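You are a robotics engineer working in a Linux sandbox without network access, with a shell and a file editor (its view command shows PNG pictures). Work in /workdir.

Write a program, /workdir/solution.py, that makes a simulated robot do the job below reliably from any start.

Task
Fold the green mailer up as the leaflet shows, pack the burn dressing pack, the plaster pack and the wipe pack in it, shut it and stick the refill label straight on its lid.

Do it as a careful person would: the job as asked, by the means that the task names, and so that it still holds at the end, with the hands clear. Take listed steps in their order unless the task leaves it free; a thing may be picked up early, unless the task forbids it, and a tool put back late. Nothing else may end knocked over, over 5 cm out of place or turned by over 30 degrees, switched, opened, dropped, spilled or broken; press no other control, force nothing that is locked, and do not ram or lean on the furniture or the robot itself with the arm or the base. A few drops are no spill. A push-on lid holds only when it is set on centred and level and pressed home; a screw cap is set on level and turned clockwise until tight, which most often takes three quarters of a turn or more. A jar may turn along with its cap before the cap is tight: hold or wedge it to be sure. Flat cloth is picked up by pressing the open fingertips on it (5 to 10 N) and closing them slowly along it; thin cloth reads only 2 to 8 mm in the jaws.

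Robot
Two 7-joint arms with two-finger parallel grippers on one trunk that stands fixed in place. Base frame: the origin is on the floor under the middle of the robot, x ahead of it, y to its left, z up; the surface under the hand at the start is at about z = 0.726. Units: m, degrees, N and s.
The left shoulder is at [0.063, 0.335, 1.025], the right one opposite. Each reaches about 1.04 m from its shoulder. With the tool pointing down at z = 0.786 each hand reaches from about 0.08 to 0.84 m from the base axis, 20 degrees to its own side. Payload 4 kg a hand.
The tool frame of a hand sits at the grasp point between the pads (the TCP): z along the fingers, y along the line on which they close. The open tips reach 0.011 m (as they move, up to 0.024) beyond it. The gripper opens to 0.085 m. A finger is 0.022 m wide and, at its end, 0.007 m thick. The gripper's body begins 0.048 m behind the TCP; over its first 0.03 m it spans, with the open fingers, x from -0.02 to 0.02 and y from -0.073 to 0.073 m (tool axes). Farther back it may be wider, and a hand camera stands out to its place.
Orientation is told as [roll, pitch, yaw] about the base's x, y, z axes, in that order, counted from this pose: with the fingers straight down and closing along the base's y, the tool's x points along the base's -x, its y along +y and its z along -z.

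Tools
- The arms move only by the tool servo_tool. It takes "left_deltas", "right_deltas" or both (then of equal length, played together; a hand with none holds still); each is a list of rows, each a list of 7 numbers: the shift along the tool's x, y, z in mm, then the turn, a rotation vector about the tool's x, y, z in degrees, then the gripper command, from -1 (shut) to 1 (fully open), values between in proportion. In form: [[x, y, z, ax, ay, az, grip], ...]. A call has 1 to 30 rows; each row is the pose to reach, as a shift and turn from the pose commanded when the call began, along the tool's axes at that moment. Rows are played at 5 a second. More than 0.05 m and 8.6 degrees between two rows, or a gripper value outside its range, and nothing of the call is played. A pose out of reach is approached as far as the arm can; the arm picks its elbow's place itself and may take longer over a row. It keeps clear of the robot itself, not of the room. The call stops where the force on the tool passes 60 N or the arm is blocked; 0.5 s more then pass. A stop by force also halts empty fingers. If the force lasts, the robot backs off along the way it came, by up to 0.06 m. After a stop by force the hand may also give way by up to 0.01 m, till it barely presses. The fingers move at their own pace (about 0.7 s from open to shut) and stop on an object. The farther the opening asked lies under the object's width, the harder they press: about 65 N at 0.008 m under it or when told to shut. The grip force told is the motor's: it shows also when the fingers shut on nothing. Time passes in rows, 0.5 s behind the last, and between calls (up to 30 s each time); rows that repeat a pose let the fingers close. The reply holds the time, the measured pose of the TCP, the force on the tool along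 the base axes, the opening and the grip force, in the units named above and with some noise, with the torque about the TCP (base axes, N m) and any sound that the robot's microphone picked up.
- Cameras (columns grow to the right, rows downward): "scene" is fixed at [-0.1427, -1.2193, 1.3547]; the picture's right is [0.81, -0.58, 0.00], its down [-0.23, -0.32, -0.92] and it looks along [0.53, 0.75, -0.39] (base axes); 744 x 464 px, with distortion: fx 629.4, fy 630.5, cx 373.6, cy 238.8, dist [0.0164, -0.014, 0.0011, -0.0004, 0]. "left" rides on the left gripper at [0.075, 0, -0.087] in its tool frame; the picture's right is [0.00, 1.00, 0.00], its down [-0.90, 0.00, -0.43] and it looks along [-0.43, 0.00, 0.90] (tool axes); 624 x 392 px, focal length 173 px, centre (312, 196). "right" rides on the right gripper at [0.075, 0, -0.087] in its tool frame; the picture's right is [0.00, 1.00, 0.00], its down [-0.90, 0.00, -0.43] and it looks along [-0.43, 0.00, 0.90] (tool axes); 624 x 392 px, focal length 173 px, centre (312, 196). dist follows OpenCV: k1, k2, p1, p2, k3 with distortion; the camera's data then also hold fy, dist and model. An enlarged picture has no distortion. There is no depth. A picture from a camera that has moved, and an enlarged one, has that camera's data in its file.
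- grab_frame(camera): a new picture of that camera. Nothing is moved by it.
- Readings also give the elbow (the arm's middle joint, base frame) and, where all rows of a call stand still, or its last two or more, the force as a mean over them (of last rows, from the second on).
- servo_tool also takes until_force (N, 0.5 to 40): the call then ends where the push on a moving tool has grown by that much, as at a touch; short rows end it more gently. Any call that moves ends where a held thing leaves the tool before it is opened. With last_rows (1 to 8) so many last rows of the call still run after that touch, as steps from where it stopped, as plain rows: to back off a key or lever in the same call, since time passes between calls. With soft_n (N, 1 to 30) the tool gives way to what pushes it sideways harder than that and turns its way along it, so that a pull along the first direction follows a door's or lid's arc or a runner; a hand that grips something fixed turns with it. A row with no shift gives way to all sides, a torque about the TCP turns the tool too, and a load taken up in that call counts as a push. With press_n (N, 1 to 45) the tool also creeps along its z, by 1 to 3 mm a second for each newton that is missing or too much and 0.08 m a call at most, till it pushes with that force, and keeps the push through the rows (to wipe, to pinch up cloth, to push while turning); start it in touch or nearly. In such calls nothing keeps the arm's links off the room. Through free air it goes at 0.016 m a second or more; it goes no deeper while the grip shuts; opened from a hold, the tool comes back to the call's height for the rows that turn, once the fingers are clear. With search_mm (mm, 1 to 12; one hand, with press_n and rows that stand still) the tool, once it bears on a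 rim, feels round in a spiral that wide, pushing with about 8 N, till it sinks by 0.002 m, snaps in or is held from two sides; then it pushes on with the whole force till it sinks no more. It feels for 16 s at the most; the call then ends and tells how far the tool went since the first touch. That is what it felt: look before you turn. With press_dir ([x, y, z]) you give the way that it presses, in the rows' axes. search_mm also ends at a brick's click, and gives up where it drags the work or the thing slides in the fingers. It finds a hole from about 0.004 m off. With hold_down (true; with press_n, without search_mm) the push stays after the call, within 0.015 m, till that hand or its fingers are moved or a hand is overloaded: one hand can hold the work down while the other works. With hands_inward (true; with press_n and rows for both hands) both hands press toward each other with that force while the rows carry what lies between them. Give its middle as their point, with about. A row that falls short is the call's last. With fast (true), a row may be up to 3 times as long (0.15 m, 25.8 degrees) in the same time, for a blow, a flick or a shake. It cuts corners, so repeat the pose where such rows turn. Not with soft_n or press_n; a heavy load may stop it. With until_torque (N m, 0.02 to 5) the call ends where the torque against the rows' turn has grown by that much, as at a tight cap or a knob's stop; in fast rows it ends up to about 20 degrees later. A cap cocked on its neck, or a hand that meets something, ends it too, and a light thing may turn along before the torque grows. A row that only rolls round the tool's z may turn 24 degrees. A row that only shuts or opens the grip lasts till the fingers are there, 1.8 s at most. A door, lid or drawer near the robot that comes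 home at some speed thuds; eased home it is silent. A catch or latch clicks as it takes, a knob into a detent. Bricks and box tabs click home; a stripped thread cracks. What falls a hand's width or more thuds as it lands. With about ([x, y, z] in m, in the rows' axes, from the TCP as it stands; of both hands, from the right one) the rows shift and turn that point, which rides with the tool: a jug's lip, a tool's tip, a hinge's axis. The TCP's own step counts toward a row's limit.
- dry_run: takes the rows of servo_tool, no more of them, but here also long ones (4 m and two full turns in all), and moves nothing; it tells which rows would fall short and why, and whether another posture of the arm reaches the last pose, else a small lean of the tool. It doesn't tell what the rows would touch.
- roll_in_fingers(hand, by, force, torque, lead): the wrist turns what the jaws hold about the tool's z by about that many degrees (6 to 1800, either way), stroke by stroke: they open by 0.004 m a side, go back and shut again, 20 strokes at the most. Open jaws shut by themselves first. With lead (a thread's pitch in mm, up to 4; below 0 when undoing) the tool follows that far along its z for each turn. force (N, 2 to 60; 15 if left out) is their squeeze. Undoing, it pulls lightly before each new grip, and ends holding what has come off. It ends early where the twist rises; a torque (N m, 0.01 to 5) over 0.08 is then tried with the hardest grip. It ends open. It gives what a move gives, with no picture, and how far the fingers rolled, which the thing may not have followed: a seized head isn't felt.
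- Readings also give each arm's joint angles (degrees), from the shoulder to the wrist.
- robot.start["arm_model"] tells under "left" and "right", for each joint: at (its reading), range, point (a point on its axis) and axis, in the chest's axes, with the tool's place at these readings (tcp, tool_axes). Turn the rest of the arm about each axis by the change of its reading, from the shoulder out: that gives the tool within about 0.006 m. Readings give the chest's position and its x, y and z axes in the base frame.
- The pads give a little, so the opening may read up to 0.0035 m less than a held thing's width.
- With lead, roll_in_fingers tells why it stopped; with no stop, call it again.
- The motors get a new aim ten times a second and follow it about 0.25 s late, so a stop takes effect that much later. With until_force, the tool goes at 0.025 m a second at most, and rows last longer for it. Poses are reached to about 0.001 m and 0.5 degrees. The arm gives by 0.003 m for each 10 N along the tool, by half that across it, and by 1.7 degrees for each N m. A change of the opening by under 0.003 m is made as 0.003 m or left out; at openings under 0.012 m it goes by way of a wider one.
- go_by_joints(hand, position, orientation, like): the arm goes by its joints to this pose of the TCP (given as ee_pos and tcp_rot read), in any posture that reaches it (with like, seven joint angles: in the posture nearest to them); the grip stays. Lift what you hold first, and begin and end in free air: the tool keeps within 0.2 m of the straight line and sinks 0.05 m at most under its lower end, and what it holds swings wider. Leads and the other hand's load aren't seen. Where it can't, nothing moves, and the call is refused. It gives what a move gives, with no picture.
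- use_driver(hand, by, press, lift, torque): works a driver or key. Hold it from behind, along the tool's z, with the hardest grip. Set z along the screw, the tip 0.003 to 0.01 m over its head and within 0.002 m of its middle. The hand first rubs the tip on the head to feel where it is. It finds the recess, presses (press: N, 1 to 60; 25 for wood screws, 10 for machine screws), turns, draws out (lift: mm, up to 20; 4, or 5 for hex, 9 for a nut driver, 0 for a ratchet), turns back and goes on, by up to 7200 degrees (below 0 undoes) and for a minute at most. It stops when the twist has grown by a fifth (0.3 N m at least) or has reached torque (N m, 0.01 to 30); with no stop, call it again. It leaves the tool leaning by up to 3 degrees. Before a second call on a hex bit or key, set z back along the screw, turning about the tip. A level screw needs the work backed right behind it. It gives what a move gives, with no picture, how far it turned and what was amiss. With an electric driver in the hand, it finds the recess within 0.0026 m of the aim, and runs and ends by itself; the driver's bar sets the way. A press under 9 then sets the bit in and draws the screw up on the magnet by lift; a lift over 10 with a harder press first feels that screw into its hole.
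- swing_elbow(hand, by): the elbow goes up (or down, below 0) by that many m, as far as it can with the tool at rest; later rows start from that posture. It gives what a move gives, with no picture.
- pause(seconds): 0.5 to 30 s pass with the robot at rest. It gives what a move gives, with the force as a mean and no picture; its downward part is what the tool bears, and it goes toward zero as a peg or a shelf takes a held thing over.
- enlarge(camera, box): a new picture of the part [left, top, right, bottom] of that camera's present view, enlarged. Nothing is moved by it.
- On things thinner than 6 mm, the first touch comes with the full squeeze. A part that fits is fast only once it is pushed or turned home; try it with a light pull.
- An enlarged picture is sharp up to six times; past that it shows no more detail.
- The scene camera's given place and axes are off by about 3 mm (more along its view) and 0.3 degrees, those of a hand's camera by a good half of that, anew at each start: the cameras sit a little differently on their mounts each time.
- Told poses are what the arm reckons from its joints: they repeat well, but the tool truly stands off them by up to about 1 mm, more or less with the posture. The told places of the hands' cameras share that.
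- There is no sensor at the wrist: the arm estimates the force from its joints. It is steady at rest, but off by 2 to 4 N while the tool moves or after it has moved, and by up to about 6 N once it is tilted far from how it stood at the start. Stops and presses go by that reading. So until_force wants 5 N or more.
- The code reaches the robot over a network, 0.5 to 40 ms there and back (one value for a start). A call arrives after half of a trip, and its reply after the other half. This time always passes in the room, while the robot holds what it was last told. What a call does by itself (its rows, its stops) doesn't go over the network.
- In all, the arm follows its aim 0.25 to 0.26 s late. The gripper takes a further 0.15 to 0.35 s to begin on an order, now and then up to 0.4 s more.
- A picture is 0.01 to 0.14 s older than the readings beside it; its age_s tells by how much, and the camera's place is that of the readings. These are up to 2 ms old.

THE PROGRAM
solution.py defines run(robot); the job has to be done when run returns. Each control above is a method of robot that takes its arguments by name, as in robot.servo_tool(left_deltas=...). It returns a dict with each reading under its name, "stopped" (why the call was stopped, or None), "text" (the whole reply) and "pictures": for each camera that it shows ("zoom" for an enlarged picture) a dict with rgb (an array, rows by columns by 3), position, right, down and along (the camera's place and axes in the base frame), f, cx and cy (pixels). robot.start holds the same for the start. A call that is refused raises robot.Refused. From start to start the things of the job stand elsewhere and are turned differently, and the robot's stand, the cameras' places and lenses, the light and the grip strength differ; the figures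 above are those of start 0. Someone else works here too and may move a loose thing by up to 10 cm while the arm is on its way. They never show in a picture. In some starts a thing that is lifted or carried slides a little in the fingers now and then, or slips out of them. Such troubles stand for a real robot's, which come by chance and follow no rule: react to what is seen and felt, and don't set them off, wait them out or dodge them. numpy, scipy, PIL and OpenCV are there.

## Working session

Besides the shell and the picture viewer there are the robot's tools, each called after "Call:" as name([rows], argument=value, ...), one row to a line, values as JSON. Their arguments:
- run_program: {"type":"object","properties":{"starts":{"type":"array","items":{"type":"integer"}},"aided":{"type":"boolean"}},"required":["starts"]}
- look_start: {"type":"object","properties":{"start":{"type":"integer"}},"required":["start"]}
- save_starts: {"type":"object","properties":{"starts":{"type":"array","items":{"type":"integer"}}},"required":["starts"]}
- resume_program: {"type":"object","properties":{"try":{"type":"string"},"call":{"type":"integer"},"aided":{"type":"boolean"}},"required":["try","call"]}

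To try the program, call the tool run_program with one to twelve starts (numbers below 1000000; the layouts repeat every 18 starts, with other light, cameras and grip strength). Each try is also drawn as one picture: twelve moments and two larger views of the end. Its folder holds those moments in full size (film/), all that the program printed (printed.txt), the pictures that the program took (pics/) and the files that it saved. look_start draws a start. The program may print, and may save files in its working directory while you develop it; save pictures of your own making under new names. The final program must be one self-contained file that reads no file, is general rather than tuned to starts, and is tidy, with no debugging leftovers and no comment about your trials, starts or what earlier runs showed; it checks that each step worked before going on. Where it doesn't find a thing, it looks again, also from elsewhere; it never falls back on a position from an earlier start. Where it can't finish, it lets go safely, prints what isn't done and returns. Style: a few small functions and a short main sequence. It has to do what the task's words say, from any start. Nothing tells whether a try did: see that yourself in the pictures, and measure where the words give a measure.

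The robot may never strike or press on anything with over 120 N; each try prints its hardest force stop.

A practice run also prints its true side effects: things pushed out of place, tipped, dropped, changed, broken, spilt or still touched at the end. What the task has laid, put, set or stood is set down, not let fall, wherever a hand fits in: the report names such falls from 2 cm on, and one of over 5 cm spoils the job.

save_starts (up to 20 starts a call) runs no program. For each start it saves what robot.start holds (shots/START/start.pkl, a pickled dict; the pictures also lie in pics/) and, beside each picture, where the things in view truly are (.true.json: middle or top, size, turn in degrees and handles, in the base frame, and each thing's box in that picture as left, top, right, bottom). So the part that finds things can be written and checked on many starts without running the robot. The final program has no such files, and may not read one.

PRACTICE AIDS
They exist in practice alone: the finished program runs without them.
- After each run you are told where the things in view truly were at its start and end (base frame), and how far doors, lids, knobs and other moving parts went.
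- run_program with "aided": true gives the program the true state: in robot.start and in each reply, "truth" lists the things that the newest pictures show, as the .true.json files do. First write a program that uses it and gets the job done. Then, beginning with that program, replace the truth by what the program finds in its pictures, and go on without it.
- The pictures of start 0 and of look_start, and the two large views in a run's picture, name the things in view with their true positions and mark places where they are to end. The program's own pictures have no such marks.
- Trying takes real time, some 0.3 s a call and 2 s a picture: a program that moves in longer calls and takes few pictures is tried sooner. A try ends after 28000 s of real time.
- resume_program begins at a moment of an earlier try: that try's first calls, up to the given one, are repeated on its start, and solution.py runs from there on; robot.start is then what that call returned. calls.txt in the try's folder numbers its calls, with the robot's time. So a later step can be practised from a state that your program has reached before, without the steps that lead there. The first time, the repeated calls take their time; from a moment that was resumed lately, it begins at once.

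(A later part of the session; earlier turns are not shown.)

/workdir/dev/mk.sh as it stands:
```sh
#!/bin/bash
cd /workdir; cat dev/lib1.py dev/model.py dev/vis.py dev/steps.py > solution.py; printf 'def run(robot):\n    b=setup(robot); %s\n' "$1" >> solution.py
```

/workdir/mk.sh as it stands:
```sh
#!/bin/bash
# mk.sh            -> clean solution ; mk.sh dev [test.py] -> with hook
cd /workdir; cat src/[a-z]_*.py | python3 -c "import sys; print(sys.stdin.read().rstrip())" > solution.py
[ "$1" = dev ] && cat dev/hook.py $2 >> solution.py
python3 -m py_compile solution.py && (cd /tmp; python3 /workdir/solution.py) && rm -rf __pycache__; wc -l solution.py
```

```bash
cd /workdir && ls runs/086_start113 && head -c 600 runs/086_start113/calls.txt && sed -n 120,165p runs/086_start113/calls.txt | cut -c1-130
```

```text
calls.txt
film
film.png
pics
printed.txt
solution.py
1 9.0 s go_by_joints
2 11.1 s servo_tool
3 18.2 s go_by_joints
4 20.3 s servo_tool
5 20.3 s grab_frame
6 20.3 s grab_frame
7 23.8 s go_by_joints
8 26.4 s go_by_joints
9 27.5 s servo_tool
10 27.5 s grab_frame
11 27.5 s enlarge
12 27.6 s grab_frame
13 27.6 s enlarge
14 30.1 s servo_tool
15 32.4 s servo_tool
16 34.7 s servo_tool
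17 36.2 s servo_tool
18 42.7 s servo_tool
19 45.6 s servo_tool
20 47.7 s servo_tool
21 47.7 s grab_frame
22 47.7 s enlarge
23 47.8 s grab_frame
24 47.8 s enlarge
25 57.9 s go_by_joints
26 64.9 s go_by_joints
27 68.0 s servo_tool
28 69.7 s servo_tool
29 74.0 s servo_tool
3120 317.8 s servo_tool
121 323.5 s servo_tool
122 328.7 s servo_tool
123 333.8 s servo_tool
124 335.4 s servo_tool
125 340.1 s servo_tool
126 345.4 s servo_tool
127 346.5 s servo_tool
128 351.2 s servo_tool
129 355.9 s servo_tool
130 367.2 s servo_tool
131 370.1 s servo_tool
132 372.3 s servo_tool
133 376.4 s servo_tool
134 377.7 s servo_tool
135 379.0 s servo_tool
136 381.1 s servo_tool
137 381.1 s grab_frame
138 381.1 s enlarge
139 381.1 s grab_frame
140 381.1 s enlarge
141 389.2 s go_by_joints
142 391.5 s servo_tool
143 392.4 s servo_tool
144 394.5 s servo_tool
145 396.5 s servo_tool
146 398.6 s servo_tool
147 402.9 s go_by_joints
148 405.1 s servo_tool
149 411.6 s servo_tool
150 418.1 s servo_tool
151 424.6 s servo_tool
152 431.1 s servo_tool
153 432.6 s servo_tool
154 434.5 s servo_tool
155 436.3 s servo_tool
156 437.6 s servo_tool
157 439.9 s servo_tool
158 439.9 s grab_frame
159 439.9 s enlarge
160 439.9 s grab_frame
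161 440.0 s enlarge
162 443.4 s go_by_joints
163 445.7 s servo_tool
164 446.6 s servo_tool
165 448.8 s servo_tool
```

```bash
cd /workdir && ./mk.sh dev && tail -3 solution.py | cut -c1-100
```

```text
1471 solution.py
_ml = measure_label
def measure_label(rig, side, expected, *a):
    f = _ml(rig, side, expected, *a); log("  LABEL", np.round(to_frame(expected, origin(f)), 1), rou
```

Call:
run_program(starts=[113,127,123,124,125,126,128,129,131,145], aided=true)

```text
start 113: the program ran to its end; ended at 968 s after 435 calls; force stops 0; side effects: none; picture: runs/087_start113/film.png
truly, at the start (base frame, m): green mailer middle [0.598, 0.013, 0.727], turned -53.0 degrees; burn dressing pack middle [0.643, -0.429, 0.737], turned 110.0 degrees; green mailer inside top [0.601, 0.015, 0.728], turned -53.0 degrees; plaster pack middle [0.721, -0.401, 0.737], turned 108.0 degrees; wipe pack middle [0.563, -0.458, 0.737], turned 112.0 degrees; refill label middle [0.471, 0.314, 0.8], turned -77.0 degrees; green mailer left outer wall middle [0.518, 0.119, 0.727], turned to 0.0 degrees (shut 90.0, open 0.0); green mailer left wall top middle [0.496, 0.15, 0.727], turned to 0.0 degrees (shut 90.0, open 0.0); green mailer left inner wall middle [0.473, 0.179, 0.727], turned to 0.0 degrees (shut 90.0, open 0.0); green mailer left back ear middle [0.6, 0.168, 0.727], turned to 0.0 degrees (shut 90.0, open 0.0); green mailer left front ear middle [0.449, 0.054, 0.727], turned to -0.0 degrees (shut 90.0, open 0.0); label feeder middle [0.507, 0.322, 0.763], turned -77.0 degrees; refill tray middle [0.643, -0.429, 0.732], turned 110.0 degrees; green mailer back wall middle [0.675, 0.07, 0.727], turned to -0.0 degrees (shut 90.0, open 0.0); green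 mailer left lid wing middle [0.683, 0.217, 0.727], turned to 0.0 degrees (shut 90.0, open 0.0); green mailer front wall middle [0.521, -0.045, 0.727], turned to 0.0 degrees (shut 90.0, open 0.0)
truly, at the end (base frame, m): refill label middle [0.632, -0.063, 0.795], turned -89.0 degrees; green mailer lid middle [0.631, -0.043, 0.793], turned to 91.5 degrees (shut 90.0, open 0.0); green mailer right wall top middle [0.63, -0.138, 0.796], turned to 89.4 degrees (shut 90.0, open 0.0); green mailer left wall top middle [0.631, 0.052, 0.796], turned to 90.4 degrees (shut 90.0, open 0.0); green mailer front wall middle [0.569, -0.043, 0.761], turned to 89.4 degrees (shut 90.0, open 0.0); green mailer tuck flap middle [0.572, -0.043, 0.76], turned to 88.1 degrees (shut 90.0, open 0.0); green mailer right lid wing middle [0.632, -0.13, 0.768], turned to 89.1 degrees (shut 90.0, open 0.0); green mailer back wall middle [0.692, -0.043, 0.761], turned to 90.7 degrees (shut 90.0, open 0.0); green mailer right inner wall middle [0.63, -0.134, 0.762], turned to 90.1 degrees (shut 90.0, open 0.0); green mailer left lid wing middle [0.632, 0.045, 0.768], turned to 89.1 degrees (shut 90.0, open 0.0); green mailer right outer wall middle [0.63, -0.141, 0.761], turned to 89.6 degrees (shut 90.0, open 0.0); green mailer left inner wall middle [0.631, 0.049, 0.762], turned to 89.1 degrees (shut 90.0, open 0.0); green mailer left outer wall middle [0.631, 0.056, 0.761], turned to 89.6 degrees (shut 90.0, open 0.0); label feeder middle [0.507, 0.322, 0.763], turned -77.0 degrees; mailer leaflet middle [1.007, 0.035, 0.858], turned -85.0 degrees; refill tray middle [0.643, -0.429, 0.732], turned 110.0 degrees
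truly, parts that move: green mailer left outer wall turns from 90 (shut) to 0 (open) degrees: 0 at the start, 0 to 90.4 on the way, 89.6 at the end; green mailer left wall top turns from 90 (shut) to 0 (open) degrees: 0 at the start, 0 to 99.1 on the way, 90.4 at the end; green mailer left inner wall turns from 90 (shut) to 0 (open) degrees: 0 at the start, 0 to 107.2 on the way, 89.1 at the end; green mailer left back ear turns from 90 (shut) to 0 (open) degrees: 0 at the start, -13.3 to 123.8 on the way, 89.6 at the end; green mailer left front ear turns from 90 (shut) to 0 (open) degrees: -0 at the start, -10.4 to 172 on the way, 89.9 at the end; green mailer back wall turns from 90 (shut) to 0 (open) degrees: -0 at the start, -0 to 147.7 on the way, 90.7 at the end; green mailer left lid wing turns from 90 (shut) to 0 (open) degrees: 0 at the start, -0.1 to 89.2 on the way, 89.1 at the end; green mailer front wall turns from 90 (shut) to 0 (open) degrees: 0 at the start, 0 to 140 on the way, 89.4 at the end

start 127: the program ran to its end; ended at 1010 s after 468 calls; force stops 0; side effects: none; picture: runs/087_start127/film.png
truly, at the start (base frame, m): green mailer middle [0.69, -0.058, 0.73], turned 60.0 degrees; burn dressing pack middle [0.617, -0.412, 0.74], turned 53.0 degrees; green mailer inside top [0.687, -0.056, 0.731], turned 60.0 degrees; plaster pack middle [0.683, -0.462, 0.74], turned 51.0 degrees; wipe pack middle [0.549, -0.361, 0.74], turned 55.0 degrees; refill label middle [0.673, 0.366, 0.803], turned -69.0 degrees; green mailer right lid wing middle [0.582, 0.136, 0.73], turned to 0.0 degrees (shut 90.0, open 0.0); green mailer lid middle [0.526, 0.038, 0.73], turned to 0.0 degrees (shut 90.0, open 0.0); green mailer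 tuck flap middle [0.447, 0.084, 0.73], turned to -0.0 degrees (shut 90.0, open 0.0); green mailer back wall middle [0.607, -0.01, 0.73], turned to -0.0 degrees (shut 90.0, open 0.0); green mailer right back ear middle [0.67, 0.095, 0.73], turned to 0.0 degrees (shut 90.0, open 0.0); green mailer left lid wing middle [0.469, -0.059, 0.73], turned to 0.0 degrees (shut 90.0, open 0.0); green mailer left back ear middle [0.547, -0.116, 0.73], turned to 0.0 degrees (shut 90.0, open 0.0); refill tray middle [0.617, -0.412, 0.735], turned 53.0 degrees; green mailer right outer wall middle [0.757, 0.057, 0.73], turned to 0.0 degrees (shut 90.0, open 0.0); green mailer left inner wall middle [0.585, -0.238, 0.73], turned to 0.0 degrees (shut 90.0, open 0.0)
truly, at the end (base frame, m): refill label middle [0.631, -0.062, 0.798], turned -89.0 degrees; green mailer lid middle [0.631, -0.042, 0.797], turned to 91.5 degrees (shut 90.0, open 0.0); green mailer right wall top middle [0.63, -0.137, 0.799], turned to 90.9 degrees (shut 90.0, open 0.0); green mailer left wall top middle [0.631, 0.053, 0.799], turned to 90.1 degrees (shut 90.0, open 0.0); green mailer front wall middle [0.569, -0.042, 0.764], turned to 89.4 degrees (shut 90.0, open 0.0); green mailer tuck flap middle [0.572, -0.042, 0.763], turned to 88.1 degrees (shut 90.0, open 0.0); green mailer right lid wing middle [0.632, -0.129, 0.771], turned to 89.1 degrees (shut 90.0, open 0.0); green mailer right inner wall middle [0.63, -0.133, 0.765], turned to 88.5 degrees (shut 90.0, open 0.0); green mailer back wall middle [0.692, -0.042, 0.765], turned to 90.7 degrees (shut 90.0, open 0.0); green mailer left lid wing middle [0.632, 0.045, 0.771], turned to 89.1 degrees (shut 90.0, open 0.0); green mailer right outer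 wall middle [0.63, -0.14, 0.765], turned to 89.6 degrees (shut 90.0, open 0.0); green mailer left inner wall middle [0.631, 0.049, 0.765], turned to 89.3 degrees (shut 90.0, open 0.0); green mailer left outer wall middle [0.631, 0.057, 0.765], turned to 89.6 degrees (shut 90.0, open 0.0); label feeder middle [0.708, 0.379, 0.766], turned -69.0 degrees; refill tray middle [0.616, -0.412, 0.735], turned 53.0 degrees; mailer leaflet middle [1.025, -0.04, 0.861], turned -95.0 degrees
truly, parts that move: green mailer right lid wing turns from 90 (shut) to 0 (open) degrees: 0 at the start, -0.3 to 89.3 on the way, 89.1 at the end; green mailer lid turns from 90 (shut) to 0 (open) degrees: 0 at the start, -1.4 to 91.5 on the way, 91.5 at the end; green mailer tuck flap turns from 90 (shut) to 0 (open) degrees: -0 at the start, -1.2 to 117.9 on the way, 88.1 at the end; green mailer back wall turns from 90 (shut) to 0 (open) degrees: -0 at the start, -0.3 to 148.4 on the way, 90.7 at the end; green mailer right back ear turns from 90 (shut) to 0 (open) degrees: 0 at the start, -34.8 to 118.1 on the way, 89.6 at the end; green mailer left lid wing turns from 90 (shut) to 0 (open) degrees: 0 at the start, 0 to 90.6 on the way, 89.1 at the end; green mailer left back ear turns from 90 (shut) to 0 (open) degrees: 0 at the start, -14 to 121.4 on the way, 89.7 at the end; green mailer right outer wall turns from 90 (shut) to 0 (open) degrees: 0 at the start, -0.7 to 90.4 on the way, 89.6 at the end
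Trying to fold the front wall: go_by_joints was refused: it found no way there; nothing moved.
Trying to pack the plaster pack: go_by_joints was refused: it found no way there; nothing moved.

start 123: the program ran to its end; ended at 999 s after 494 calls; force stops 0; side effects: none; picture: runs/087_start123/film.png
truly, at the start (base frame, m): green mailer middle [0.586, 0.061, 0.736], turned -126.0 degrees; burn dressing pack middle [0.71, -0.402, 0.746], turned -177.0 degrees; green mailer inside top [0.589, 0.059, 0.737], turned -126.0 degrees; plaster pack middle [0.705, -0.319, 0.746], turned -179.0 degrees; wipe pack middle [0.715, -0.487, 0.746], turned -174.0 degrees; refill label middle [0.631, 0.395, 0.809], turned -122.0 degrees; green mailer front wall middle [0.508, 0.117, 0.736], turned to 0.0 degrees (shut 90.0, open 0.0); green mailer right front ear middle [0.438, 0.017, 0.736], turned to -0.0 degrees (shut 90.0, open 0.0); green mailer right outer wall middle [0.508, -0.047, 0.736], turned to 0.0 degrees (shut 90.0, open 0.0); green mailer right wall top middle [0.486, -0.077, 0.736], turned to 0.0 degrees (shut 90.0, open 0.0); green mailer left front ear middle [0.581, 0.216, 0.736], turned to -0.0 degrees (shut 90.0, open 0.0); green mailer right inner wall middle [0.464, -0.107, 0.736], turned to 0.0 degrees (shut 90.0, open 0.0); green mailer right back ear middle [0.591, -0.093, 0.736], turned to 0.0 degrees (shut 90.0, open 0.0); green mailer back wall middle [0.664, 0.005, 0.736], turned to -0.0 degrees (shut 90.0, open 0.0); green mailer left outer wall middle [0.664, 0.169, 0.736], turned to 0.0 degrees (shut 90.0, open 0.0); green mailer left wall top middle [0.686, 0.2, 0.736], turned to 0.0 degrees (shut 90.0, open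 0.0)
truly, at the end (base frame, m): refill label middle [0.629, -0.065, 0.804], turned -89.0 degrees; green mailer lid middle [0.629, -0.043, 0.802], turned to 91.5 degrees (shut 90.0, open 0.0); green mailer right wall top middle [0.63, -0.138, 0.805], turned to 89.5 degrees (shut 90.0, open 0.0); green mailer left wall top middle [0.628, 0.052, 0.805], turned to 90.5 degrees (shut 90.0, open 0.0); green mailer front wall middle [0.567, -0.044, 0.77], turned to 89.4 degrees (shut 90.0, open 0.0); green mailer tuck flap middle [0.57, -0.044, 0.769], turned to 88.1 degrees (shut 90.0, open 0.0); green mailer right lid wing middle [0.631, -0.131, 0.777], turned to 89.1 degrees (shut 90.0, open 0.0); green mailer right inner wall middle [0.63, -0.135, 0.771], turned to 89.9 degrees (shut 90.0, open 0.0); green mailer back wall middle [0.69, -0.043, 0.77], turned to 90.7 degrees (shut 90.0, open 0.0); green mailer right outer wall middle [0.63, -0.142, 0.77], turned to 89.6 degrees (shut 90.0, open 0.0); green mailer left lid wing middle [0.629, 0.044, 0.777], turned to 89.1 degrees (shut 90.0, open 0.0); green mailer left inner wall middle [0.628, 0.048, 0.771], turned to 88.9 degrees (shut 90.0, open 0.0); green mailer left outer wall middle [0.627, 0.055, 0.77], turned to 89.6 degrees (shut 90.0, open 0.0); label feeder middle [0.662, 0.376, 0.772], turned -122.0 degrees; refill tray middle [0.71, -0.402, 0.741], turned -177.0 degrees; mailer leaflet middle [1.015, 0.07, 0.867], turned -91.0 degrees
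truly, parts that move: green mailer front wall turns from 90 (shut) to 0 (open) degrees: 0 at the start, 0 to 141.6 on the way, 89.4 at the end; green mailer right front ear turns from 90 (shut) to 0 (open) degrees: -0 at the start, -13.8 to 172 on the way, 89.8 at the end; green mailer right outer wall turns from 90 (shut) to 0 (open) degrees: 0 at the start, 0 to 90.4 on the way, 89.6 at the end; green mailer right wall top turns from 90 (shut) to 0 (open) degrees: 0 at the start, 0 to 93.8 on the way, 89.5 at the end; green mailer left front ear turns from 90 (shut) to 0 (open) degrees: -0 at the start, -13.8 to 171.6 on the way, 89.8 at the end; green mailer right inner wall turns from 90 (shut) to 0 (open) degrees: 0 at the start, 0 to 110 on the way, 89.9 at the end; green mailer right back ear turns from 90 (shut) to 0 (open) degrees: 0 at the start, -33.2 to 114.4 on the way, 89.6 at the end; green mailer back wall turns from 90 (shut) to 0 (open) degrees: -0 at the start, -0.3 to 146.8 on the way, 90.7 at the end
Trying to pack the wipe pack: the hold slipped.

start 124: the program ran to its end; ended at 993 s after 443 calls; force stops 0; side effects: none; picture: runs/087_start124/film.png
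truly, at the start (base frame, m): green mailer middle [0.563, -0.019, 0.728], turned -107.0 degrees; burn dressing pack middle [0.689, -0.461, 0.739], turned 179.0 degrees; green mailer inside top [0.567, -0.02, 0.73], turned -107.0 degrees; plaster pack middle [0.69, -0.378, 0.739], turned 177.0 degrees; wipe pack middle [0.687, -0.546, 0.739], turned -179.0 degrees; refill label middle [0.631, 0.305, 0.802], turned -94.0 degrees; green mailer front wall middle [0.471, 0.008, 0.728], turned to 0.0 degrees (shut 90.0, open 0.0); green mailer left front ear middle [0.507, 0.125, 0.728], turned to -0.0 degrees (shut 90.0, open 0.0); green mailer left outer wall middle [0.601, 0.108, 0.728], turned to 0.0 degrees (shut 90.0, open 0.0); green mailer right front ear middle [0.437, -0.109, 0.728], turned to -0.0 degrees (shut 90.0, open 0.0); green mailer left wall top middle [0.612, 0.145, 0.728], turned to 0.0 degrees (shut 90.0, open 0.0); green mailer right outer wall middle [0.525, -0.147, 0.728], turned to 0.0 degrees (shut 90.0, open 0.0); green mailer left inner wall middle [0.622, 0.18, 0.728], turned to 0.0 degrees (shut 90.0, open 0.0); green mailer back wall middle [0.655, -0.047, 0.728], turned to -0.0 degrees (shut 90.0, open 0.0); green mailer left back ear middle [0.689, 0.071, 0.728], turned to 0.0 degrees (shut 90.0, open 0.0); green mailer right wall top middle [0.514, -0.183, 0.728], turned to 0.0 degrees (shut 90.0, open 0.0)
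truly, at the end (base frame, m): refill label middle [0.632, -0.061, 0.797], turned -92.0 degrees; green mailer lid middle [0.631, -0.04, 0.795], turned to 91.5 degrees (shut 90.0, open 0.0); green mailer right wall top middle [0.63, -0.136, 0.797], turned to 90.7 degrees (shut 90.0, open 0.0); green mailer left wall top middle [0.631, 0.055, 0.797], turned to 90.4 degrees (shut 90.0, open 0.0); green mailer front wall middle [0.569, -0.04, 0.763], turned to 89.4 degrees (shut 90.0, open 0.0); green mailer tuck flap middle [0.572, -0.04, 0.762], turned to 88.1 degrees (shut 90.0, open 0.0); green mailer right lid wing middle [0.631, -0.128, 0.769], turned to 89.1 degrees (shut 90.0, open 0.0); green mailer right inner wall middle [0.63, -0.132, 0.763], turned to 88.7 degrees (shut 90.0, open 0.0); green mailer back wall middle [0.692, -0.041, 0.763], turned to 90.7 degrees (shut 90.0, open 0.0); green mailer right outer wall middle [0.63, -0.139, 0.763], turned to 89.6 degrees (shut 90.0, open 0.0); green mailer left lid wing middle [0.632, 0.047, 0.769], turned to 89.1 degrees (shut 90.0, open 0.0); green mailer left inner wall middle [0.631, 0.051, 0.763], turned to 89.0 degrees (shut 90.0, open 0.0); green mailer left outer wall middle [0.631, 0.058, 0.763], turned to 89.6 degrees (shut 90.0, open 0.0); label feeder middle [0.668, 0.303, 0.764], turned -94.0 degrees; mailer leaflet middle [0.987, -0.145, 0.86], turned -95.0 degrees
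truly, parts that move: green mailer front wall turns from 90 (shut) to 0 (open) degrees: 0 at the start, 0 to 140 on the way, 89.4 at the end; green mailer left front ear turns from 90 (shut) to 0 (open) degrees: -0 at the start, -10.4 to 171.4 on the way, 89.9 at the end; green mailer left outer wall turns from 90 (shut) to 0 (open) degrees: 0 at the start, -0.4 to 90.4 on the way, 89.6 at the end; green mailer right front ear turns from 90 (shut) to 0 (open) degrees: -0 at the start, -10.4 to 172 on the way, 89.9 at the end; green mailer left wall top turns from 90 (shut) to 0 (open) degrees: 0 at the start, 0 to 98.9 on the way, 90.4 at the end; green mailer right outer wall turns from 90 (shut) to 0 (open) degrees: 0 at the start, 0 to 90.4 on the way, 89.6 at the end; green mailer left inner wall turns from 90 (shut) to 0 (open) degrees: 0 at the start, 0 to 100.9 on the way, 89 at the end; green mailer back wall turns from 90 (shut) to 0 (open) degrees: -0 at the start, -0.3 to 147.1 on the way, 90.7 at the end

start 125: the program ran to its end; ended at 964 s after 434 calls; force stops 0; side effects: none; picture: runs/087_start125/film.png
truly, at the start (base frame, m): green mailer middle [0.57, -0.016, 0.731], turned -117.0 degrees; burn dressing pack middle [0.699, -0.492, 0.742], turned 180.0 degrees; green mailer inside top [0.573, -0.017, 0.733], turned -117.0 degrees; plaster pack middle [0.7, -0.409, 0.742], turned 178.0 degrees; wipe pack middle [0.698, -0.577, 0.742], turned -178.0 degrees; refill label middle [0.599, 0.295, 0.805], turned -87.0 degrees; green mailer front wall middle [0.484, 0.027, 0.731], turned to 0.0 degrees (shut 90.0, open 0.0); green mailer right front ear middle [0.43, -0.083, 0.731], turned to -0.0 degrees (shut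 90.0, open 0.0); green mailer left front ear middle [0.54, 0.136, 0.731], turned to -0.0 degrees (shut 90.0, open 0.0); green mailer right outer wall middle [0.51, -0.134, 0.731], turned to 0.0 degrees (shut 90.0, open 0.0); green mailer left outer wall middle [0.63, 0.103, 0.731], turned to 0.0 degrees (shut 90.0, open 0.0); green mailer right wall top middle [0.493, -0.168, 0.731], turned to 0.0 degrees (shut 90.0, open 0.0); green mailer back wall middle [0.656, -0.059, 0.731], turned to -0.0 degrees (shut 90.0, open 0.0); green mailer left wall top middle [0.647, 0.137, 0.731], turned to 0.0 degrees (shut 90.0, open 0.0); green mailer right inner wall middle [0.476, -0.202, 0.731], turned to 0.0 degrees (shut 90.0, open 0.0); green mailer right back ear middle [0.599, -0.168, 0.731], turned to 0.0 degrees (shut 90.0, open 0.0)
truly, at the end (base frame, m): refill label middle [0.637, -0.062, 0.8], turned -90.0 degrees; green mailer lid middle [0.634, -0.041, 0.798], turned to 91.5 degrees (shut 90.0, open 0.0); green mailer right wall top middle [0.633, -0.136, 0.8], turned to 91.1 degrees (shut 90.0, open 0.0); green mailer left wall top middle [0.634, 0.055, 0.8], turned to 91.3 degrees (shut 90.0, open 0.0); green mailer front wall middle [0.572, -0.041, 0.766], turned to 89.4 degrees (shut 90.0, open 0.0); green mailer tuck flap middle [0.575, -0.041, 0.765], turned to 88.1 degrees (shut 90.0, open 0.0); green mailer right lid wing middle [0.634, -0.128, 0.772], turned to 89.1 degrees (shut 90.0, open 0.0); green mailer right inner wall middle [0.633, -0.132, 0.766], turned to 88.3 degrees (shut 90.0, open 0.0); green mailer back wall middle [0.695, -0.041, 0.766], turned to 90.7 degrees (shut 90.0, open 0.0); green mailer right outer wall middle [0.633, -0.139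, 0.766], turned to 89.6 degrees (shut 90.0, open 0.0); green mailer left lid wing middle [0.635, 0.047, 0.772], turned to 89.1 degrees (shut 90.0, open 0.0); green mailer left inner wall middle [0.634, 0.051, 0.766], turned to 88.1 degrees (shut 90.0, open 0.0); green mailer left outer wall middle [0.634, 0.058, 0.766], turned to 89.6 degrees (shut 90.0, open 0.0); label feeder middle [0.636, 0.297, 0.767], turned -87.0 degrees; mailer leaflet middle [1.009, -0.063, 0.863], turned -89.0 degrees
truly, parts that move: green mailer front wall turns from 90 (shut) to 0 (open) degrees: 0 at the start, 0 to 139.2 on the way, 89.4 at the end; green mailer right front ear turns from 90 (shut) to 0 (open) degrees: -0 at the start, -8.7 to 172 on the way, 89.9 at the end; green mailer left front ear turns from 90 (shut) to 0 (open) degrees: -0 at the start, -8.7 to 171.4 on the way, 89.9 at the end; green mailer right outer wall turns from 90 (shut) to 0 (open) degrees: 0 at the start, 0 to 90.5 on the way, 89.6 at the end; green mailer left outer wall turns from 90 (shut) to 0 (open) degrees: 0 at the start, -0.6 to 90.4 on the way, 89.6 at the end; green mailer right wall top turns from 90 (shut) to 0 (open) degrees: 0 at the start, 0 to 98.6 on the way, 91.1 at the end; green mailer back wall turns from 90 (shut) to 0 (open) degrees: -0 at the start, -0.4 to 149 on the way, 90.7 at the end; green mailer left wall top turns from 90 (shut) to 0 (open) degrees: 0 at the start, 0 to 99.4 on the way, 91.3 at the end

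start 126: the program ran to its end; ended at 1338 s after 948 calls; force stops 0; side effects: none; picture: runs/087_start126/film.png
truly, at the start (base frame, m): green mailer middle [0.608, -0.09, 0.727], turned -118.0 degrees; burn dressing pack middle [0.599, -0.557, 0.737], turned 122.0 degrees; green mailer inside top [0.611, -0.092, 0.728], turned -118.0 degrees; plaster pack middle [0.67, -0.513, 0.737], turned 120.0 degrees; wipe pack middle [0.527, -0.602, 0.737], turned 124.0 degrees; refill label middle [0.562, 0.205, 0.8], turned -102.0 degrees; green mailer front wall middle [0.523, -0.045, 0.727], turned to 0.0 degrees (shut 90.0, open 0.0); green mailer right front ear middle [0.467, -0.154, 0.727], turned to -0.0 degrees (shut 90.0, open 0.0); refill tray middle [0.599, -0.557, 0.732], turned 122.0 degrees; green mailer left front ear middle [0.581, 0.063, 0.727], turned to -0.0 degrees (shut 90.0, open 0.0); green mailer right outer wall middle [0.546, -0.207, 0.727], turned to 0.0 degrees (shut 90.0, open 0.0); green mailer right wall top middle [0.528, -0.241, 0.727], turned to 0.0 degrees (shut 90.0, open 0.0); green mailer right inner wall middle [0.511, -0.274, 0.727], turned to 0.0 degrees (shut 90.0, open 0.0); label feeder middle [0.599, 0.197, 0.763], turned -102.0 degrees; green mailer left outer wall middle [0.67, 0.028, 0.727], turned to 0.0 degrees (shut 90.0, open 0.0)
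truly, at the end (base frame, m): green mailer middle [0.608, -0.09, 0.727], turned -118.0 degrees; burn dressing pack middle [0.599, -0.557, 0.737], turned 122.0 degrees; green mailer inside top [0.611, -0.092, 0.728], turned -118.0 degrees; plaster pack middle [0.67, -0.513, 0.737], turned 120.0 degrees; wipe pack middle [0.527, -0.602, 0.737], turned 124.0 degrees; refill label middle [0.563, 0.205, 0.8], turned -102.0 degrees; green mailer right inner wall middle [0.511, -0.274, 0.727], turned to 0.0 degrees (shut 90.0, open 0.0); green mailer right wall top middle [0.528, -0.241, 0.727], turned to 0.0 degrees (shut 90.0, open 0.0); green mailer right back ear middle [0.634, -0.242, 0.727], turned to 0.0 degrees (shut 90.0, open 0.0); green mailer right outer wall middle [0.546, -0.207, 0.727], turned to 0.0 degrees (shut 90.0, open 0.0); green mailer front wall middle [0.523, -0.045, 0.727], turned to 0.0 degrees (shut 90.0, open 0.0); green mailer left front ear middle [0.581, 0.063, 0.727], turned to -0.0 degrees (shut 90.0, open 0.0); green mailer right lid wing middle [0.724, -0.279, 0.727], turned to 0.0 degrees (shut 90.0, open 0.0); label feeder middle [0.599, 0.197, 0.763], turned -102.0 degrees; green mailer right front ear middle [0.467, -0.154, 0.727], turned to -0.0 degrees (shut 90.0, open 0.0); green mailer back wall middle [0.693, -0.135, 0.727], turned to -0.0 degrees (shut 90.0, open 0.0)
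truly, parts that move: green mailer front wall turns from 90 (shut) to 0 (open) degrees: 0 at the start, 0 to 0 on the way, 0 at the end; green mailer right front ear turns from 90 (shut) to 0 (open) degrees: -0 at the start, -0 to -0 on the way, -0 at the end; green mailer left front ear turns from 90 (shut) to 0 (open) degrees: -0 at the start, -0 to -0 on the way, -0 at the end; green mailer right outer wall turns from 90 (shut) to 0 (open) degrees: 0 at the start, 0 to 0 on the way, 0 at the end; green mailer right wall top turns from 90 (shut) to 0 (open) degrees: 0 at the start, 0 to 0 on the way, 0 at the end; green mailer right inner wall turns from 90 (shut) to 0 (open) degrees: 0 at the start, 0 to 0 on the way, 0 at the end; green mailer left outer wall turns from 90 (shut) to 0 (open) degrees: 0 at the start, 0 to 0 on the way, 0 at the end; green mailer left inner wall turns from 90 (shut) to 0 (open) degrees: 0 at the start, 0 to 0 on the way, 0 at the end
Trying to fold the front wall: the blank does not come to the table's edge.
Trying to fold the front wall: the blank does not come to the table's edge.
Trying to fold the front wall: the blank does not come to the table's edge.
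Trying to fold the front wall: the blank does not come to the table's edge.
Trying to fold the front wall: the blank does not come to the table's edge.
Stopped, as a step keeps failing. Not done: fold the front wall, fold the back wall, fold the right ears in, raise the right wall, roll the right wall in,

start 128: the program ran to its end; ended at 976 s after 437 calls; force stops 0; side effects: none; picture: runs/087_start128/film.png
truly, at the start (base frame, m): green mailer middle [0.595, -0.08, 0.726], turned -104.0 degrees; burn dressing pack middle [0.626, -0.524, 0.737], turned -140.0 degrees; green mailer inside top [0.599, -0.081, 0.728], turned -104.0 degrees; plaster pack middle [0.573, -0.46, 0.737], turned -142.0 degrees; wipe pack middle [0.681, -0.589, 0.737], turned -138.0 degrees; refill label middle [0.69, 0.258, 0.8], turned -111.0 degrees; refill tray middle [0.626, -0.524, 0.732], turned -140.0 degrees; green mailer front wall middle [0.502, -0.056, 0.726], turned to 0.0 degrees (shut 90.0, open 0.0); green mailer left front ear middle [0.533, 0.062, 0.726], turned to -0.0 degrees (shut 90.0, open 0.0); green mailer right front ear middle [0.473, -0.175, 0.726], turned to -0.0 degrees (shut 90.0, open 0.0); green mailer right inner wall middle [0.544, -0.281, 0.726], turned to 0.0 degrees (shut 90.0, open 0.0); green mailer left outer wall middle [0.627, 0.049, 0.726], turned to 0.0 degrees (shut 90.0, open 0.0); green mailer right outer wall middle [0.562, -0.209, 0.726], turned to 0.0 degrees (shut 90.0, open 0.0); green mailer left wall top middle [0.637, 0.086, 0.726], turned to 0.0 degrees (shut 90.0, open 0.0); green mailer right wall top middle [0.553, -0.245, 0.726], turned to 0.0 degrees (shut 90.0, open 0.0); green mailer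 left inner wall middle [0.646, 0.122, 0.726], turned to 0.0 degrees (shut 90.0, open 0.0)
truly, at the end (base frame, m): refill label middle [0.634, -0.064, 0.795], turned -91.0 degrees; green mailer lid middle [0.63, -0.044, 0.793], turned to 91.5 degrees (shut 90.0, open 0.0); green mailer right wall top middle [0.628, -0.139, 0.795], turned to 91.5 degrees (shut 90.0, open 0.0); green mailer left wall top middle [0.629, 0.051, 0.796], turned to 90.1 degrees (shut 90.0, open 0.0); green mailer front wall middle [0.567, -0.044, 0.761], turned to 89.4 degrees (shut 90.0, open 0.0); green mailer tuck flap middle [0.57, -0.044, 0.76], turned to 88.1 degrees (shut 90.0, open 0.0); green mailer right lid wing middle [0.63, -0.131, 0.767], turned to 89.1 degrees (shut 90.0, open 0.0); green mailer back wall middle [0.69, -0.044, 0.761], turned to 90.7 degrees (shut 90.0, open 0.0); green mailer left lid wing middle [0.631, 0.043, 0.767], turned to 89.1 degrees (shut 90.0, open 0.0); green mailer right inner wall middle [0.628, -0.135, 0.761], turned to 87.9 degrees (shut 90.0, open 0.0); green mailer right outer wall middle [0.628, -0.142, 0.761], turned to 89.6 degrees (shut 90.0, open 0.0); green mailer left inner wall middle [0.629, 0.047, 0.762], turned to 89.3 degrees (shut 90.0, open 0.0); green mailer left outer wall middle [0.629, 0.055, 0.761], turned to 89.6 degrees (shut 90.0, open 0.0); label feeder middle [0.724, 0.245, 0.762], turned -111.0 degrees; mailer leaflet middle [1.028, -0.131, 0.858], turned -98.0 degrees
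truly, parts that move: green mailer front wall turns from 90 (shut) to 0 (open) degrees: 0 at the start, 0 to 141.8 on the way, 89.4 at the end; green mailer left front ear turns from 90 (shut) to 0 (open) degrees: -0 at the start, -14.3 to 171.4 on the way, 89.8 at the end; green mailer right front ear turns from 90 (shut) to 0 (open) degrees: -0 at the start, -14.3 to 172 on the way, 89.6 at the end; green mailer right inner wall turns from 90 (shut) to 0 (open) degrees: 0 at the start, 0 to 100.7 on the way, 87.9 at the end; green mailer left outer wall turns from 90 (shut) to 0 (open) degrees: 0 at the start, -1.1 to 90.4 on the way, 89.6 at the end; green mailer right outer wall turns from 90 (shut) to 0 (open) degrees: 0 at the start, -0.6 to 90.4 on the way, 89.6 at the end; green mailer left wall top turns from 90 (shut) to 0 (open) degrees: 0 at the start, 0 to 99 on the way, 90.1 at the end; green mailer right wall top turns from 90 (shut) to 0 (open) degrees: 0 at the start, 0 to 97.1 on the way, 91.5 at the end

start 129: the program ran to its end; ended at 965 s after 438 calls; force stops 0; side effects: none; picture: runs/087_start129/film.png
truly, at the start (base frame, m): green mailer middle [0.562, -0.014, 0.733], turned -120.0 degrees; burn dressing pack middle [0.502, -0.464, 0.743], turned -5.0 degrees; green mailer inside top [0.565, -0.016, 0.734], turned -120.0 degrees; plaster pack middle [0.494, -0.547, 0.743], turned -7.0 degrees; wipe pack middle [0.509, -0.379, 0.743], turned -3.0 degrees; refill label middle [0.587, 0.291, 0.806], turned -61.0 degrees; refill tray middle [0.502, -0.464, 0.738], turned -5.0 degrees; green mailer right front ear middle [0.419, -0.073, 0.733], turned to -0.0 degrees (shut 90.0, open 0.0); green mailer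 front wall middle [0.479, 0.033, 0.733], turned to 0.0 degrees (shut 90.0, open 0.0); green mailer right outer wall middle [0.495, -0.13, 0.733], turned to 0.0 degrees (shut 90.0, open 0.0); green mailer right wall top middle [0.477, -0.162, 0.733], turned to 0.0 degrees (shut 90.0, open 0.0); green mailer left front ear middle [0.541, 0.139, 0.733], turned to -0.0 degrees (shut 90.0, open 0.0); green mailer right inner wall middle [0.458, -0.195, 0.733], turned to 0.0 degrees (shut 90.0, open 0.0); green mailer left outer wall middle [0.628, 0.101, 0.733], turned to 0.0 degrees (shut 90.0, open 0.0); green mailer right back ear middle [0.583, -0.168, 0.733], turned to 0.0 degrees (shut 90.0, open 0.0); green mailer back wall middle [0.645, -0.062, 0.733], turned to -0.0 degrees (shut 90.0, open 0.0)
truly, at the end (base frame, m): refill label middle [0.633, -0.06, 0.801], turned -92.0 degrees; green mailer lid middle [0.632, -0.039, 0.8], turned to 91.5 degrees (shut 90.0, open 0.0); green mailer right wall top middle [0.63, -0.134, 0.802], turned to 90.2 degrees (shut 90.0, open 0.0); green mailer left wall top middle [0.632, 0.057, 0.802], turned to 90.4 degrees (shut 90.0, open 0.0); green mailer front wall middle [0.569, -0.038, 0.767], turned to 89.4 degrees (shut 90.0, open 0.0); green mailer tuck flap middle [0.573, -0.038, 0.766], turned to 88.1 degrees (shut 90.0, open 0.0); green mailer right lid wing middle [0.632, -0.126, 0.774], turned to 89.1 degrees (shut 90.0, open 0.0); green mailer right inner wall middle [0.63, -0.13, 0.768], turned to 89.2 degrees (shut 90.0, open 0.0); green mailer back wall middle [0.692, -0.039, 0.768], turned to 90.7 degrees (shut 90.0, open 0.0); green mailer right outer wall middle [0.63, -0.137, 0.768], turned to 89.6 degrees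 (shut 90.0, open 0.0); green mailer left lid wing middle [0.633, 0.049, 0.774], turned to 89.1 degrees (shut 90.0, open 0.0); green mailer left inner wall middle [0.632, 0.053, 0.768], turned to 89.0 degrees (shut 90.0, open 0.0); green mailer left outer wall middle [0.632, 0.06, 0.768], turned to 89.6 degrees (shut 90.0, open 0.0); label feeder middle [0.62, 0.309, 0.769], turned -61.0 degrees; mailer leaflet middle [1.006, -0.136, 0.864], turned -97.0 degrees
truly, parts that move: green mailer right front ear turns from 90 (shut) to 0 (open) degrees: -0 at the start, -9.8 to 172 on the way, 89.8 at the end; green mailer front wall turns from 90 (shut) to 0 (open) degrees: 0 at the start, 0 to 139.7 on the way, 89.4 at the end; green mailer right outer wall turns from 90 (shut) to 0 (open) degrees: 0 at the start, -0.4 to 90.6 on the way, 89.6 at the end; green mailer right wall top turns from 90 (shut) to 0 (open) degrees: 0 at the start, 0 to 99 on the way, 90.2 at the end; green mailer left front ear turns from 90 (shut) to 0 (open) degrees: -0 at the start, -9.8 to 171.9 on the way, 90 at the end; green mailer right inner wall turns from 90 (shut) to 0 (open) degrees: 0 at the start, 0 to 103.4 on the way, 89.2 at the end; green mailer left outer wall turns from 90 (shut) to 0 (open) degrees: 0 at the start, -0.4 to 90.4 on the way, 89.6 at the end; green mailer right back ear turns from 90 (shut) to 0 (open) degrees: 0 at the start, -35.1 to 119.8 on the way, 89.6 at the end

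start 131: the program ran to its end; ended at 1002 s after 454 calls; force stops 0; side effects: none; picture: runs/087_start131/film.png
truly, at the start (base frame, m): green mailer middle [0.598, 0.013, 0.727], turned -53.0 degrees; burn dressing pack middle [0.643, -0.429, 0.737], turned 110.0 degrees; green mailer inside top [0.601, 0.015, 0.728], turned -53.0 degrees; plaster pack middle [0.721, -0.401, 0.737], turned 108.0 degrees; wipe pack middle [0.563, -0.458, 0.737], turned 112.0 degrees; refill label middle [0.471, 0.314, 0.8], turned -77.0 degrees; green mailer left outer wall middle [0.518, 0.119, 0.727], turned to 0.0 degrees (shut 90.0, open 0.0); green mailer left wall top middle [0.496, 0.15, 0.727], turned to 0.0 degrees (shut 90.0, open 0.0); green mailer left front ear middle [0.449, 0.054, 0.727], turned to -0.0 degrees (shut 90.0, open 0.0); green mailer left back ear middle [0.6, 0.168, 0.727], turned to 0.0 degrees (shut 90.0, open 0.0); green mailer left inner wall middle [0.473, 0.179, 0.727], turned to 0.0 degrees (shut 90.0, open 0.0); green mailer front wall middle [0.521, -0.045, 0.727], turned to 0.0 degrees (shut 90.0, open 0.0); green mailer back wall middle [0.675, 0.07, 0.727], turned to -0.0 degrees (shut 90.0, open 0.0); label feeder middle [0.507, 0.322, 0.763], turned -77.0 degrees; green mailer left lid wing middle [0.683, 0.217, 0.727], turned to 0.0 degrees (shut 90.0, open 0.0); green mailer lid middle [0.75, 0.127, 0.727], turned to -0.0 degrees (shut 90.0, open 0.0)
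truly, at the end (base frame, m): refill label middle [0.631, -0.063, 0.795], turned -92.0 degrees; green mailer lid middle [0.63, -0.044, 0.793], turned to 91.5 degrees (shut 90.0, open 0.0); green mailer right wall top middle [0.629, -0.139, 0.796], turned to 90.5 degrees (shut 90.0, open 0.0); green mailer left wall top middle [0.629, 0.051, 0.796], turned to 90.3 degrees (shut 90.0, open 0.0); green mailer front wall middle [0.567, -0.044, 0.761], turned to 89.4 degrees (shut 90.0, open 0.0); green mailer tuck flap middle [0.57, -0.044, 0.76], turned to 88.1 degrees (shut 90.0, open 0.0); green mailer right lid wing middle [0.63, -0.131, 0.768], turned to 89.1 degrees (shut 90.0, open 0.0); green mailer back wall middle [0.69, -0.044, 0.761], turned to 90.7 degrees (shut 90.0, open 0.0); green mailer left lid wing middle [0.63, 0.044, 0.768], turned to 89.1 degrees (shut 90.0, open 0.0); green mailer right inner wall middle [0.629, -0.135, 0.762], turned to 88.9 degrees (shut 90.0, open 0.0); green mailer right outer wall middle [0.629, -0.142, 0.761], turned to 89.6 degrees (shut 90.0, open 0.0); green mailer left inner wall middle [0.629, 0.048, 0.762], turned to 89.1 degrees (shut 90.0, open 0.0); green mailer left outer wall middle [0.629, 0.055, 0.761], turned to 89.6 degrees (shut 90.0, open 0.0); label feeder middle [0.507, 0.322, 0.763], turned -77.0 degrees; mailer leaflet middle [1.007, 0.035, 0.858], turned -85.0 degrees; refill tray middle [0.643, -0.429, 0.732], turned 110.0 degrees
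truly, parts that move: green mailer left outer wall turns from 90 (shut) to 0 (open) degrees: 0 at the start, -0.7 to 90.4 on the way, 89.6 at the end; green mailer left wall top turns from 90 (shut) to 0 (open) degrees: 0 at the start, 0 to 99.2 on the way, 90.3 at the end; green mailer left front ear turns from 90 (shut) to 0 (open) degrees: -0 at the start, -11.4 to 172 on the way, 89.8 at the end; green mailer left back ear turns from 90 (shut) to 0 (open) degrees: 0 at the start, -13.6 to 119.9 on the way, 89.6 at the end; green mailer left inner wall turns from 90 (shut) to 0 (open) degrees: 0 at the start, 0 to 103.2 on the way, 89.1 at the end; green mailer front wall turns from 90 (shut) to 0 (open) degrees: 0 at the start, 0 to 140.5 on the way, 89.4 at the end; green mailer back wall turns from 90 (shut) to 0 (open) degrees: -0 at the start, -0 to 148.2 on the way, 90.7 at the end; green mailer left lid wing turns from 90 (shut) to 0 (open) degrees: 0 at the start, 0 to 90.1 on the way, 89.1 at the end
Trying to pack the plaster pack: a move stopped: stopped in row 1 (right hand): the force on the tool changed

start 145: the program ran to its end; ended at 1000 s after 454 calls; force stops 0; side effects: none; picture: runs/087_start145/film.png
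truly, at the start (base frame, m): green mailer middle [0.69, -0.058, 0.73], turned 60.0 degrees; burn dressing pack middle [0.617, -0.412, 0.74], turned 53.0 degrees; green mailer inside top [0.687, -0.056, 0.731], turned 60.0 degrees; plaster pack middle [0.683, -0.462, 0.74], turned 51.0 degrees; wipe pack middle [0.549, -0.361, 0.74], turned 55.0 degrees; refill label middle [0.673, 0.366, 0.803], turned -69.0 degrees; green mailer tuck flap middle [0.447, 0.084, 0.73], turned to -0.0 degrees (shut 90.0, open 0.0); green mailer lid middle [0.526, 0.038, 0.73], turned to 0.0 degrees (shut 90.0, open 0.0); green mailer left lid wing middle [0.469, -0.059, 0.73], turned to 0.0 degrees (shut 90.0, open 0.0); refill tray middle [0.617, -0.412, 0.735], turned 53.0 degrees; green mailer right lid wing middle [0.582, 0.136, 0.73], turned to 0.0 degrees (shut 90.0, open 0.0); green mailer left inner wall middle [0.585, -0.238, 0.73], turned to 0.0 degrees (shut 90.0, open 0.0); green mailer back wall middle [0.607, -0.01, 0.73], turned to -0.0 degrees (shut 90.0, open 0.0); green mailer left back ear middle [0.547, -0.116, 0.73], turned to 0.0 degrees (shut 90.0, open 0.0); green mailer left wall top middle [0.604, -0.206, 0.73], turned to 0.0 degrees (shut 90.0, open 0.0); green mailer left outer wall middle [0.623, -0.173, 0.73], turned to 0.0 degrees (shut 90.0, open 0.0)
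truly, at the end (base frame, m): refill label middle [0.631, -0.062, 0.798], turned -91.0 degrees; green mailer lid middle [0.631, -0.041, 0.797], turned to 91.5 degrees (shut 90.0, open 0.0); green mailer right wall top middle [0.63, -0.136, 0.799], turned to 90.2 degrees (shut 90.0, open 0.0); green mailer left wall top middle [0.632, 0.055, 0.799], turned to 90.7 degrees (shut 90.0, open 0.0); green mailer front wall middle [0.569, -0.04, 0.764], turned to 89.4 degrees (shut 90.0, open 0.0); green mailer tuck flap middle [0.572, -0.04, 0.763], turned to 88.1 degrees (shut 90.0, open 0.0); green mailer right lid wing middle [0.631, -0.128, 0.771], turned to 89.1 degrees (shut 90.0, open 0.0); green mailer right inner wall middle [0.63, -0.132, 0.765], turned to 89.2 degrees (shut 90.0, open 0.0); green mailer back wall middle [0.692, -0.041, 0.765], turned to 90.7 degrees (shut 90.0, open 0.0); green mailer right outer wall middle [0.63, -0.139, 0.765], turned to 89.6 degrees (shut 90.0, open 0.0); green mailer left lid wing middle [0.633, 0.047, 0.771], turned to 89.1 degrees (shut 90.0, open 0.0); green mailer left inner wall middle [0.632, 0.051, 0.765], turned to 88.8 degrees (shut 90.0, open 0.0); green mailer left outer wall middle [0.632, 0.058, 0.765], turned to 89.6 degrees (shut 90.0, open 0.0); label feeder middle [0.708, 0.379, 0.766], turned -69.0 degrees; refill tray middle [0.614, -0.415, 0.735], turned 55.0 degrees; mailer leaflet middle [1.025, -0.04, 0.861], turned -95.0 degrees
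truly, parts that move: green mailer tuck flap turns from 90 (shut) to 0 (open) degrees: -0 at the start, -0.9 to 116.6 on the way, 88.1 at the end; green mailer lid turns from 90 (shut) to 0 (open) degrees: 0 at the start, -1.4 to 91.5 on the way, 91.5 at the end; green mailer left lid wing turns from 90 (shut) to 0 (open) degrees: 0 at the start, -0.3 to 89.2 on the way, 89.1 at the end; green mailer right lid wing turns from 90 (shut) to 0 (open) degrees: 0 at the start, -0.3 to 90.8 on the way, 89.1 at the end; green mailer left inner wall turns from 90 (shut) to 0 (open) degrees: 0 at the start, -0.1 to 100.4 on the way, 88.8 at the end; green mailer back wall turns from 90 (shut) to 0 (open) degrees: -0 at the start, -0.2 to 148.5 on the way, 90.7 at the end; green mailer left back ear turns from 90 (shut) to 0 (open) degrees: 0 at the start, -14 to 121.3 on the way, 89.7 at the end; green mailer left wall top turns from 90 (shut) to 0 (open) degrees: 0 at the start, 0 to 99.2 on the way, 90.7 at the end
Trying to fold the front wall: go_by_joints was refused: it found no way there; nothing moved.
```

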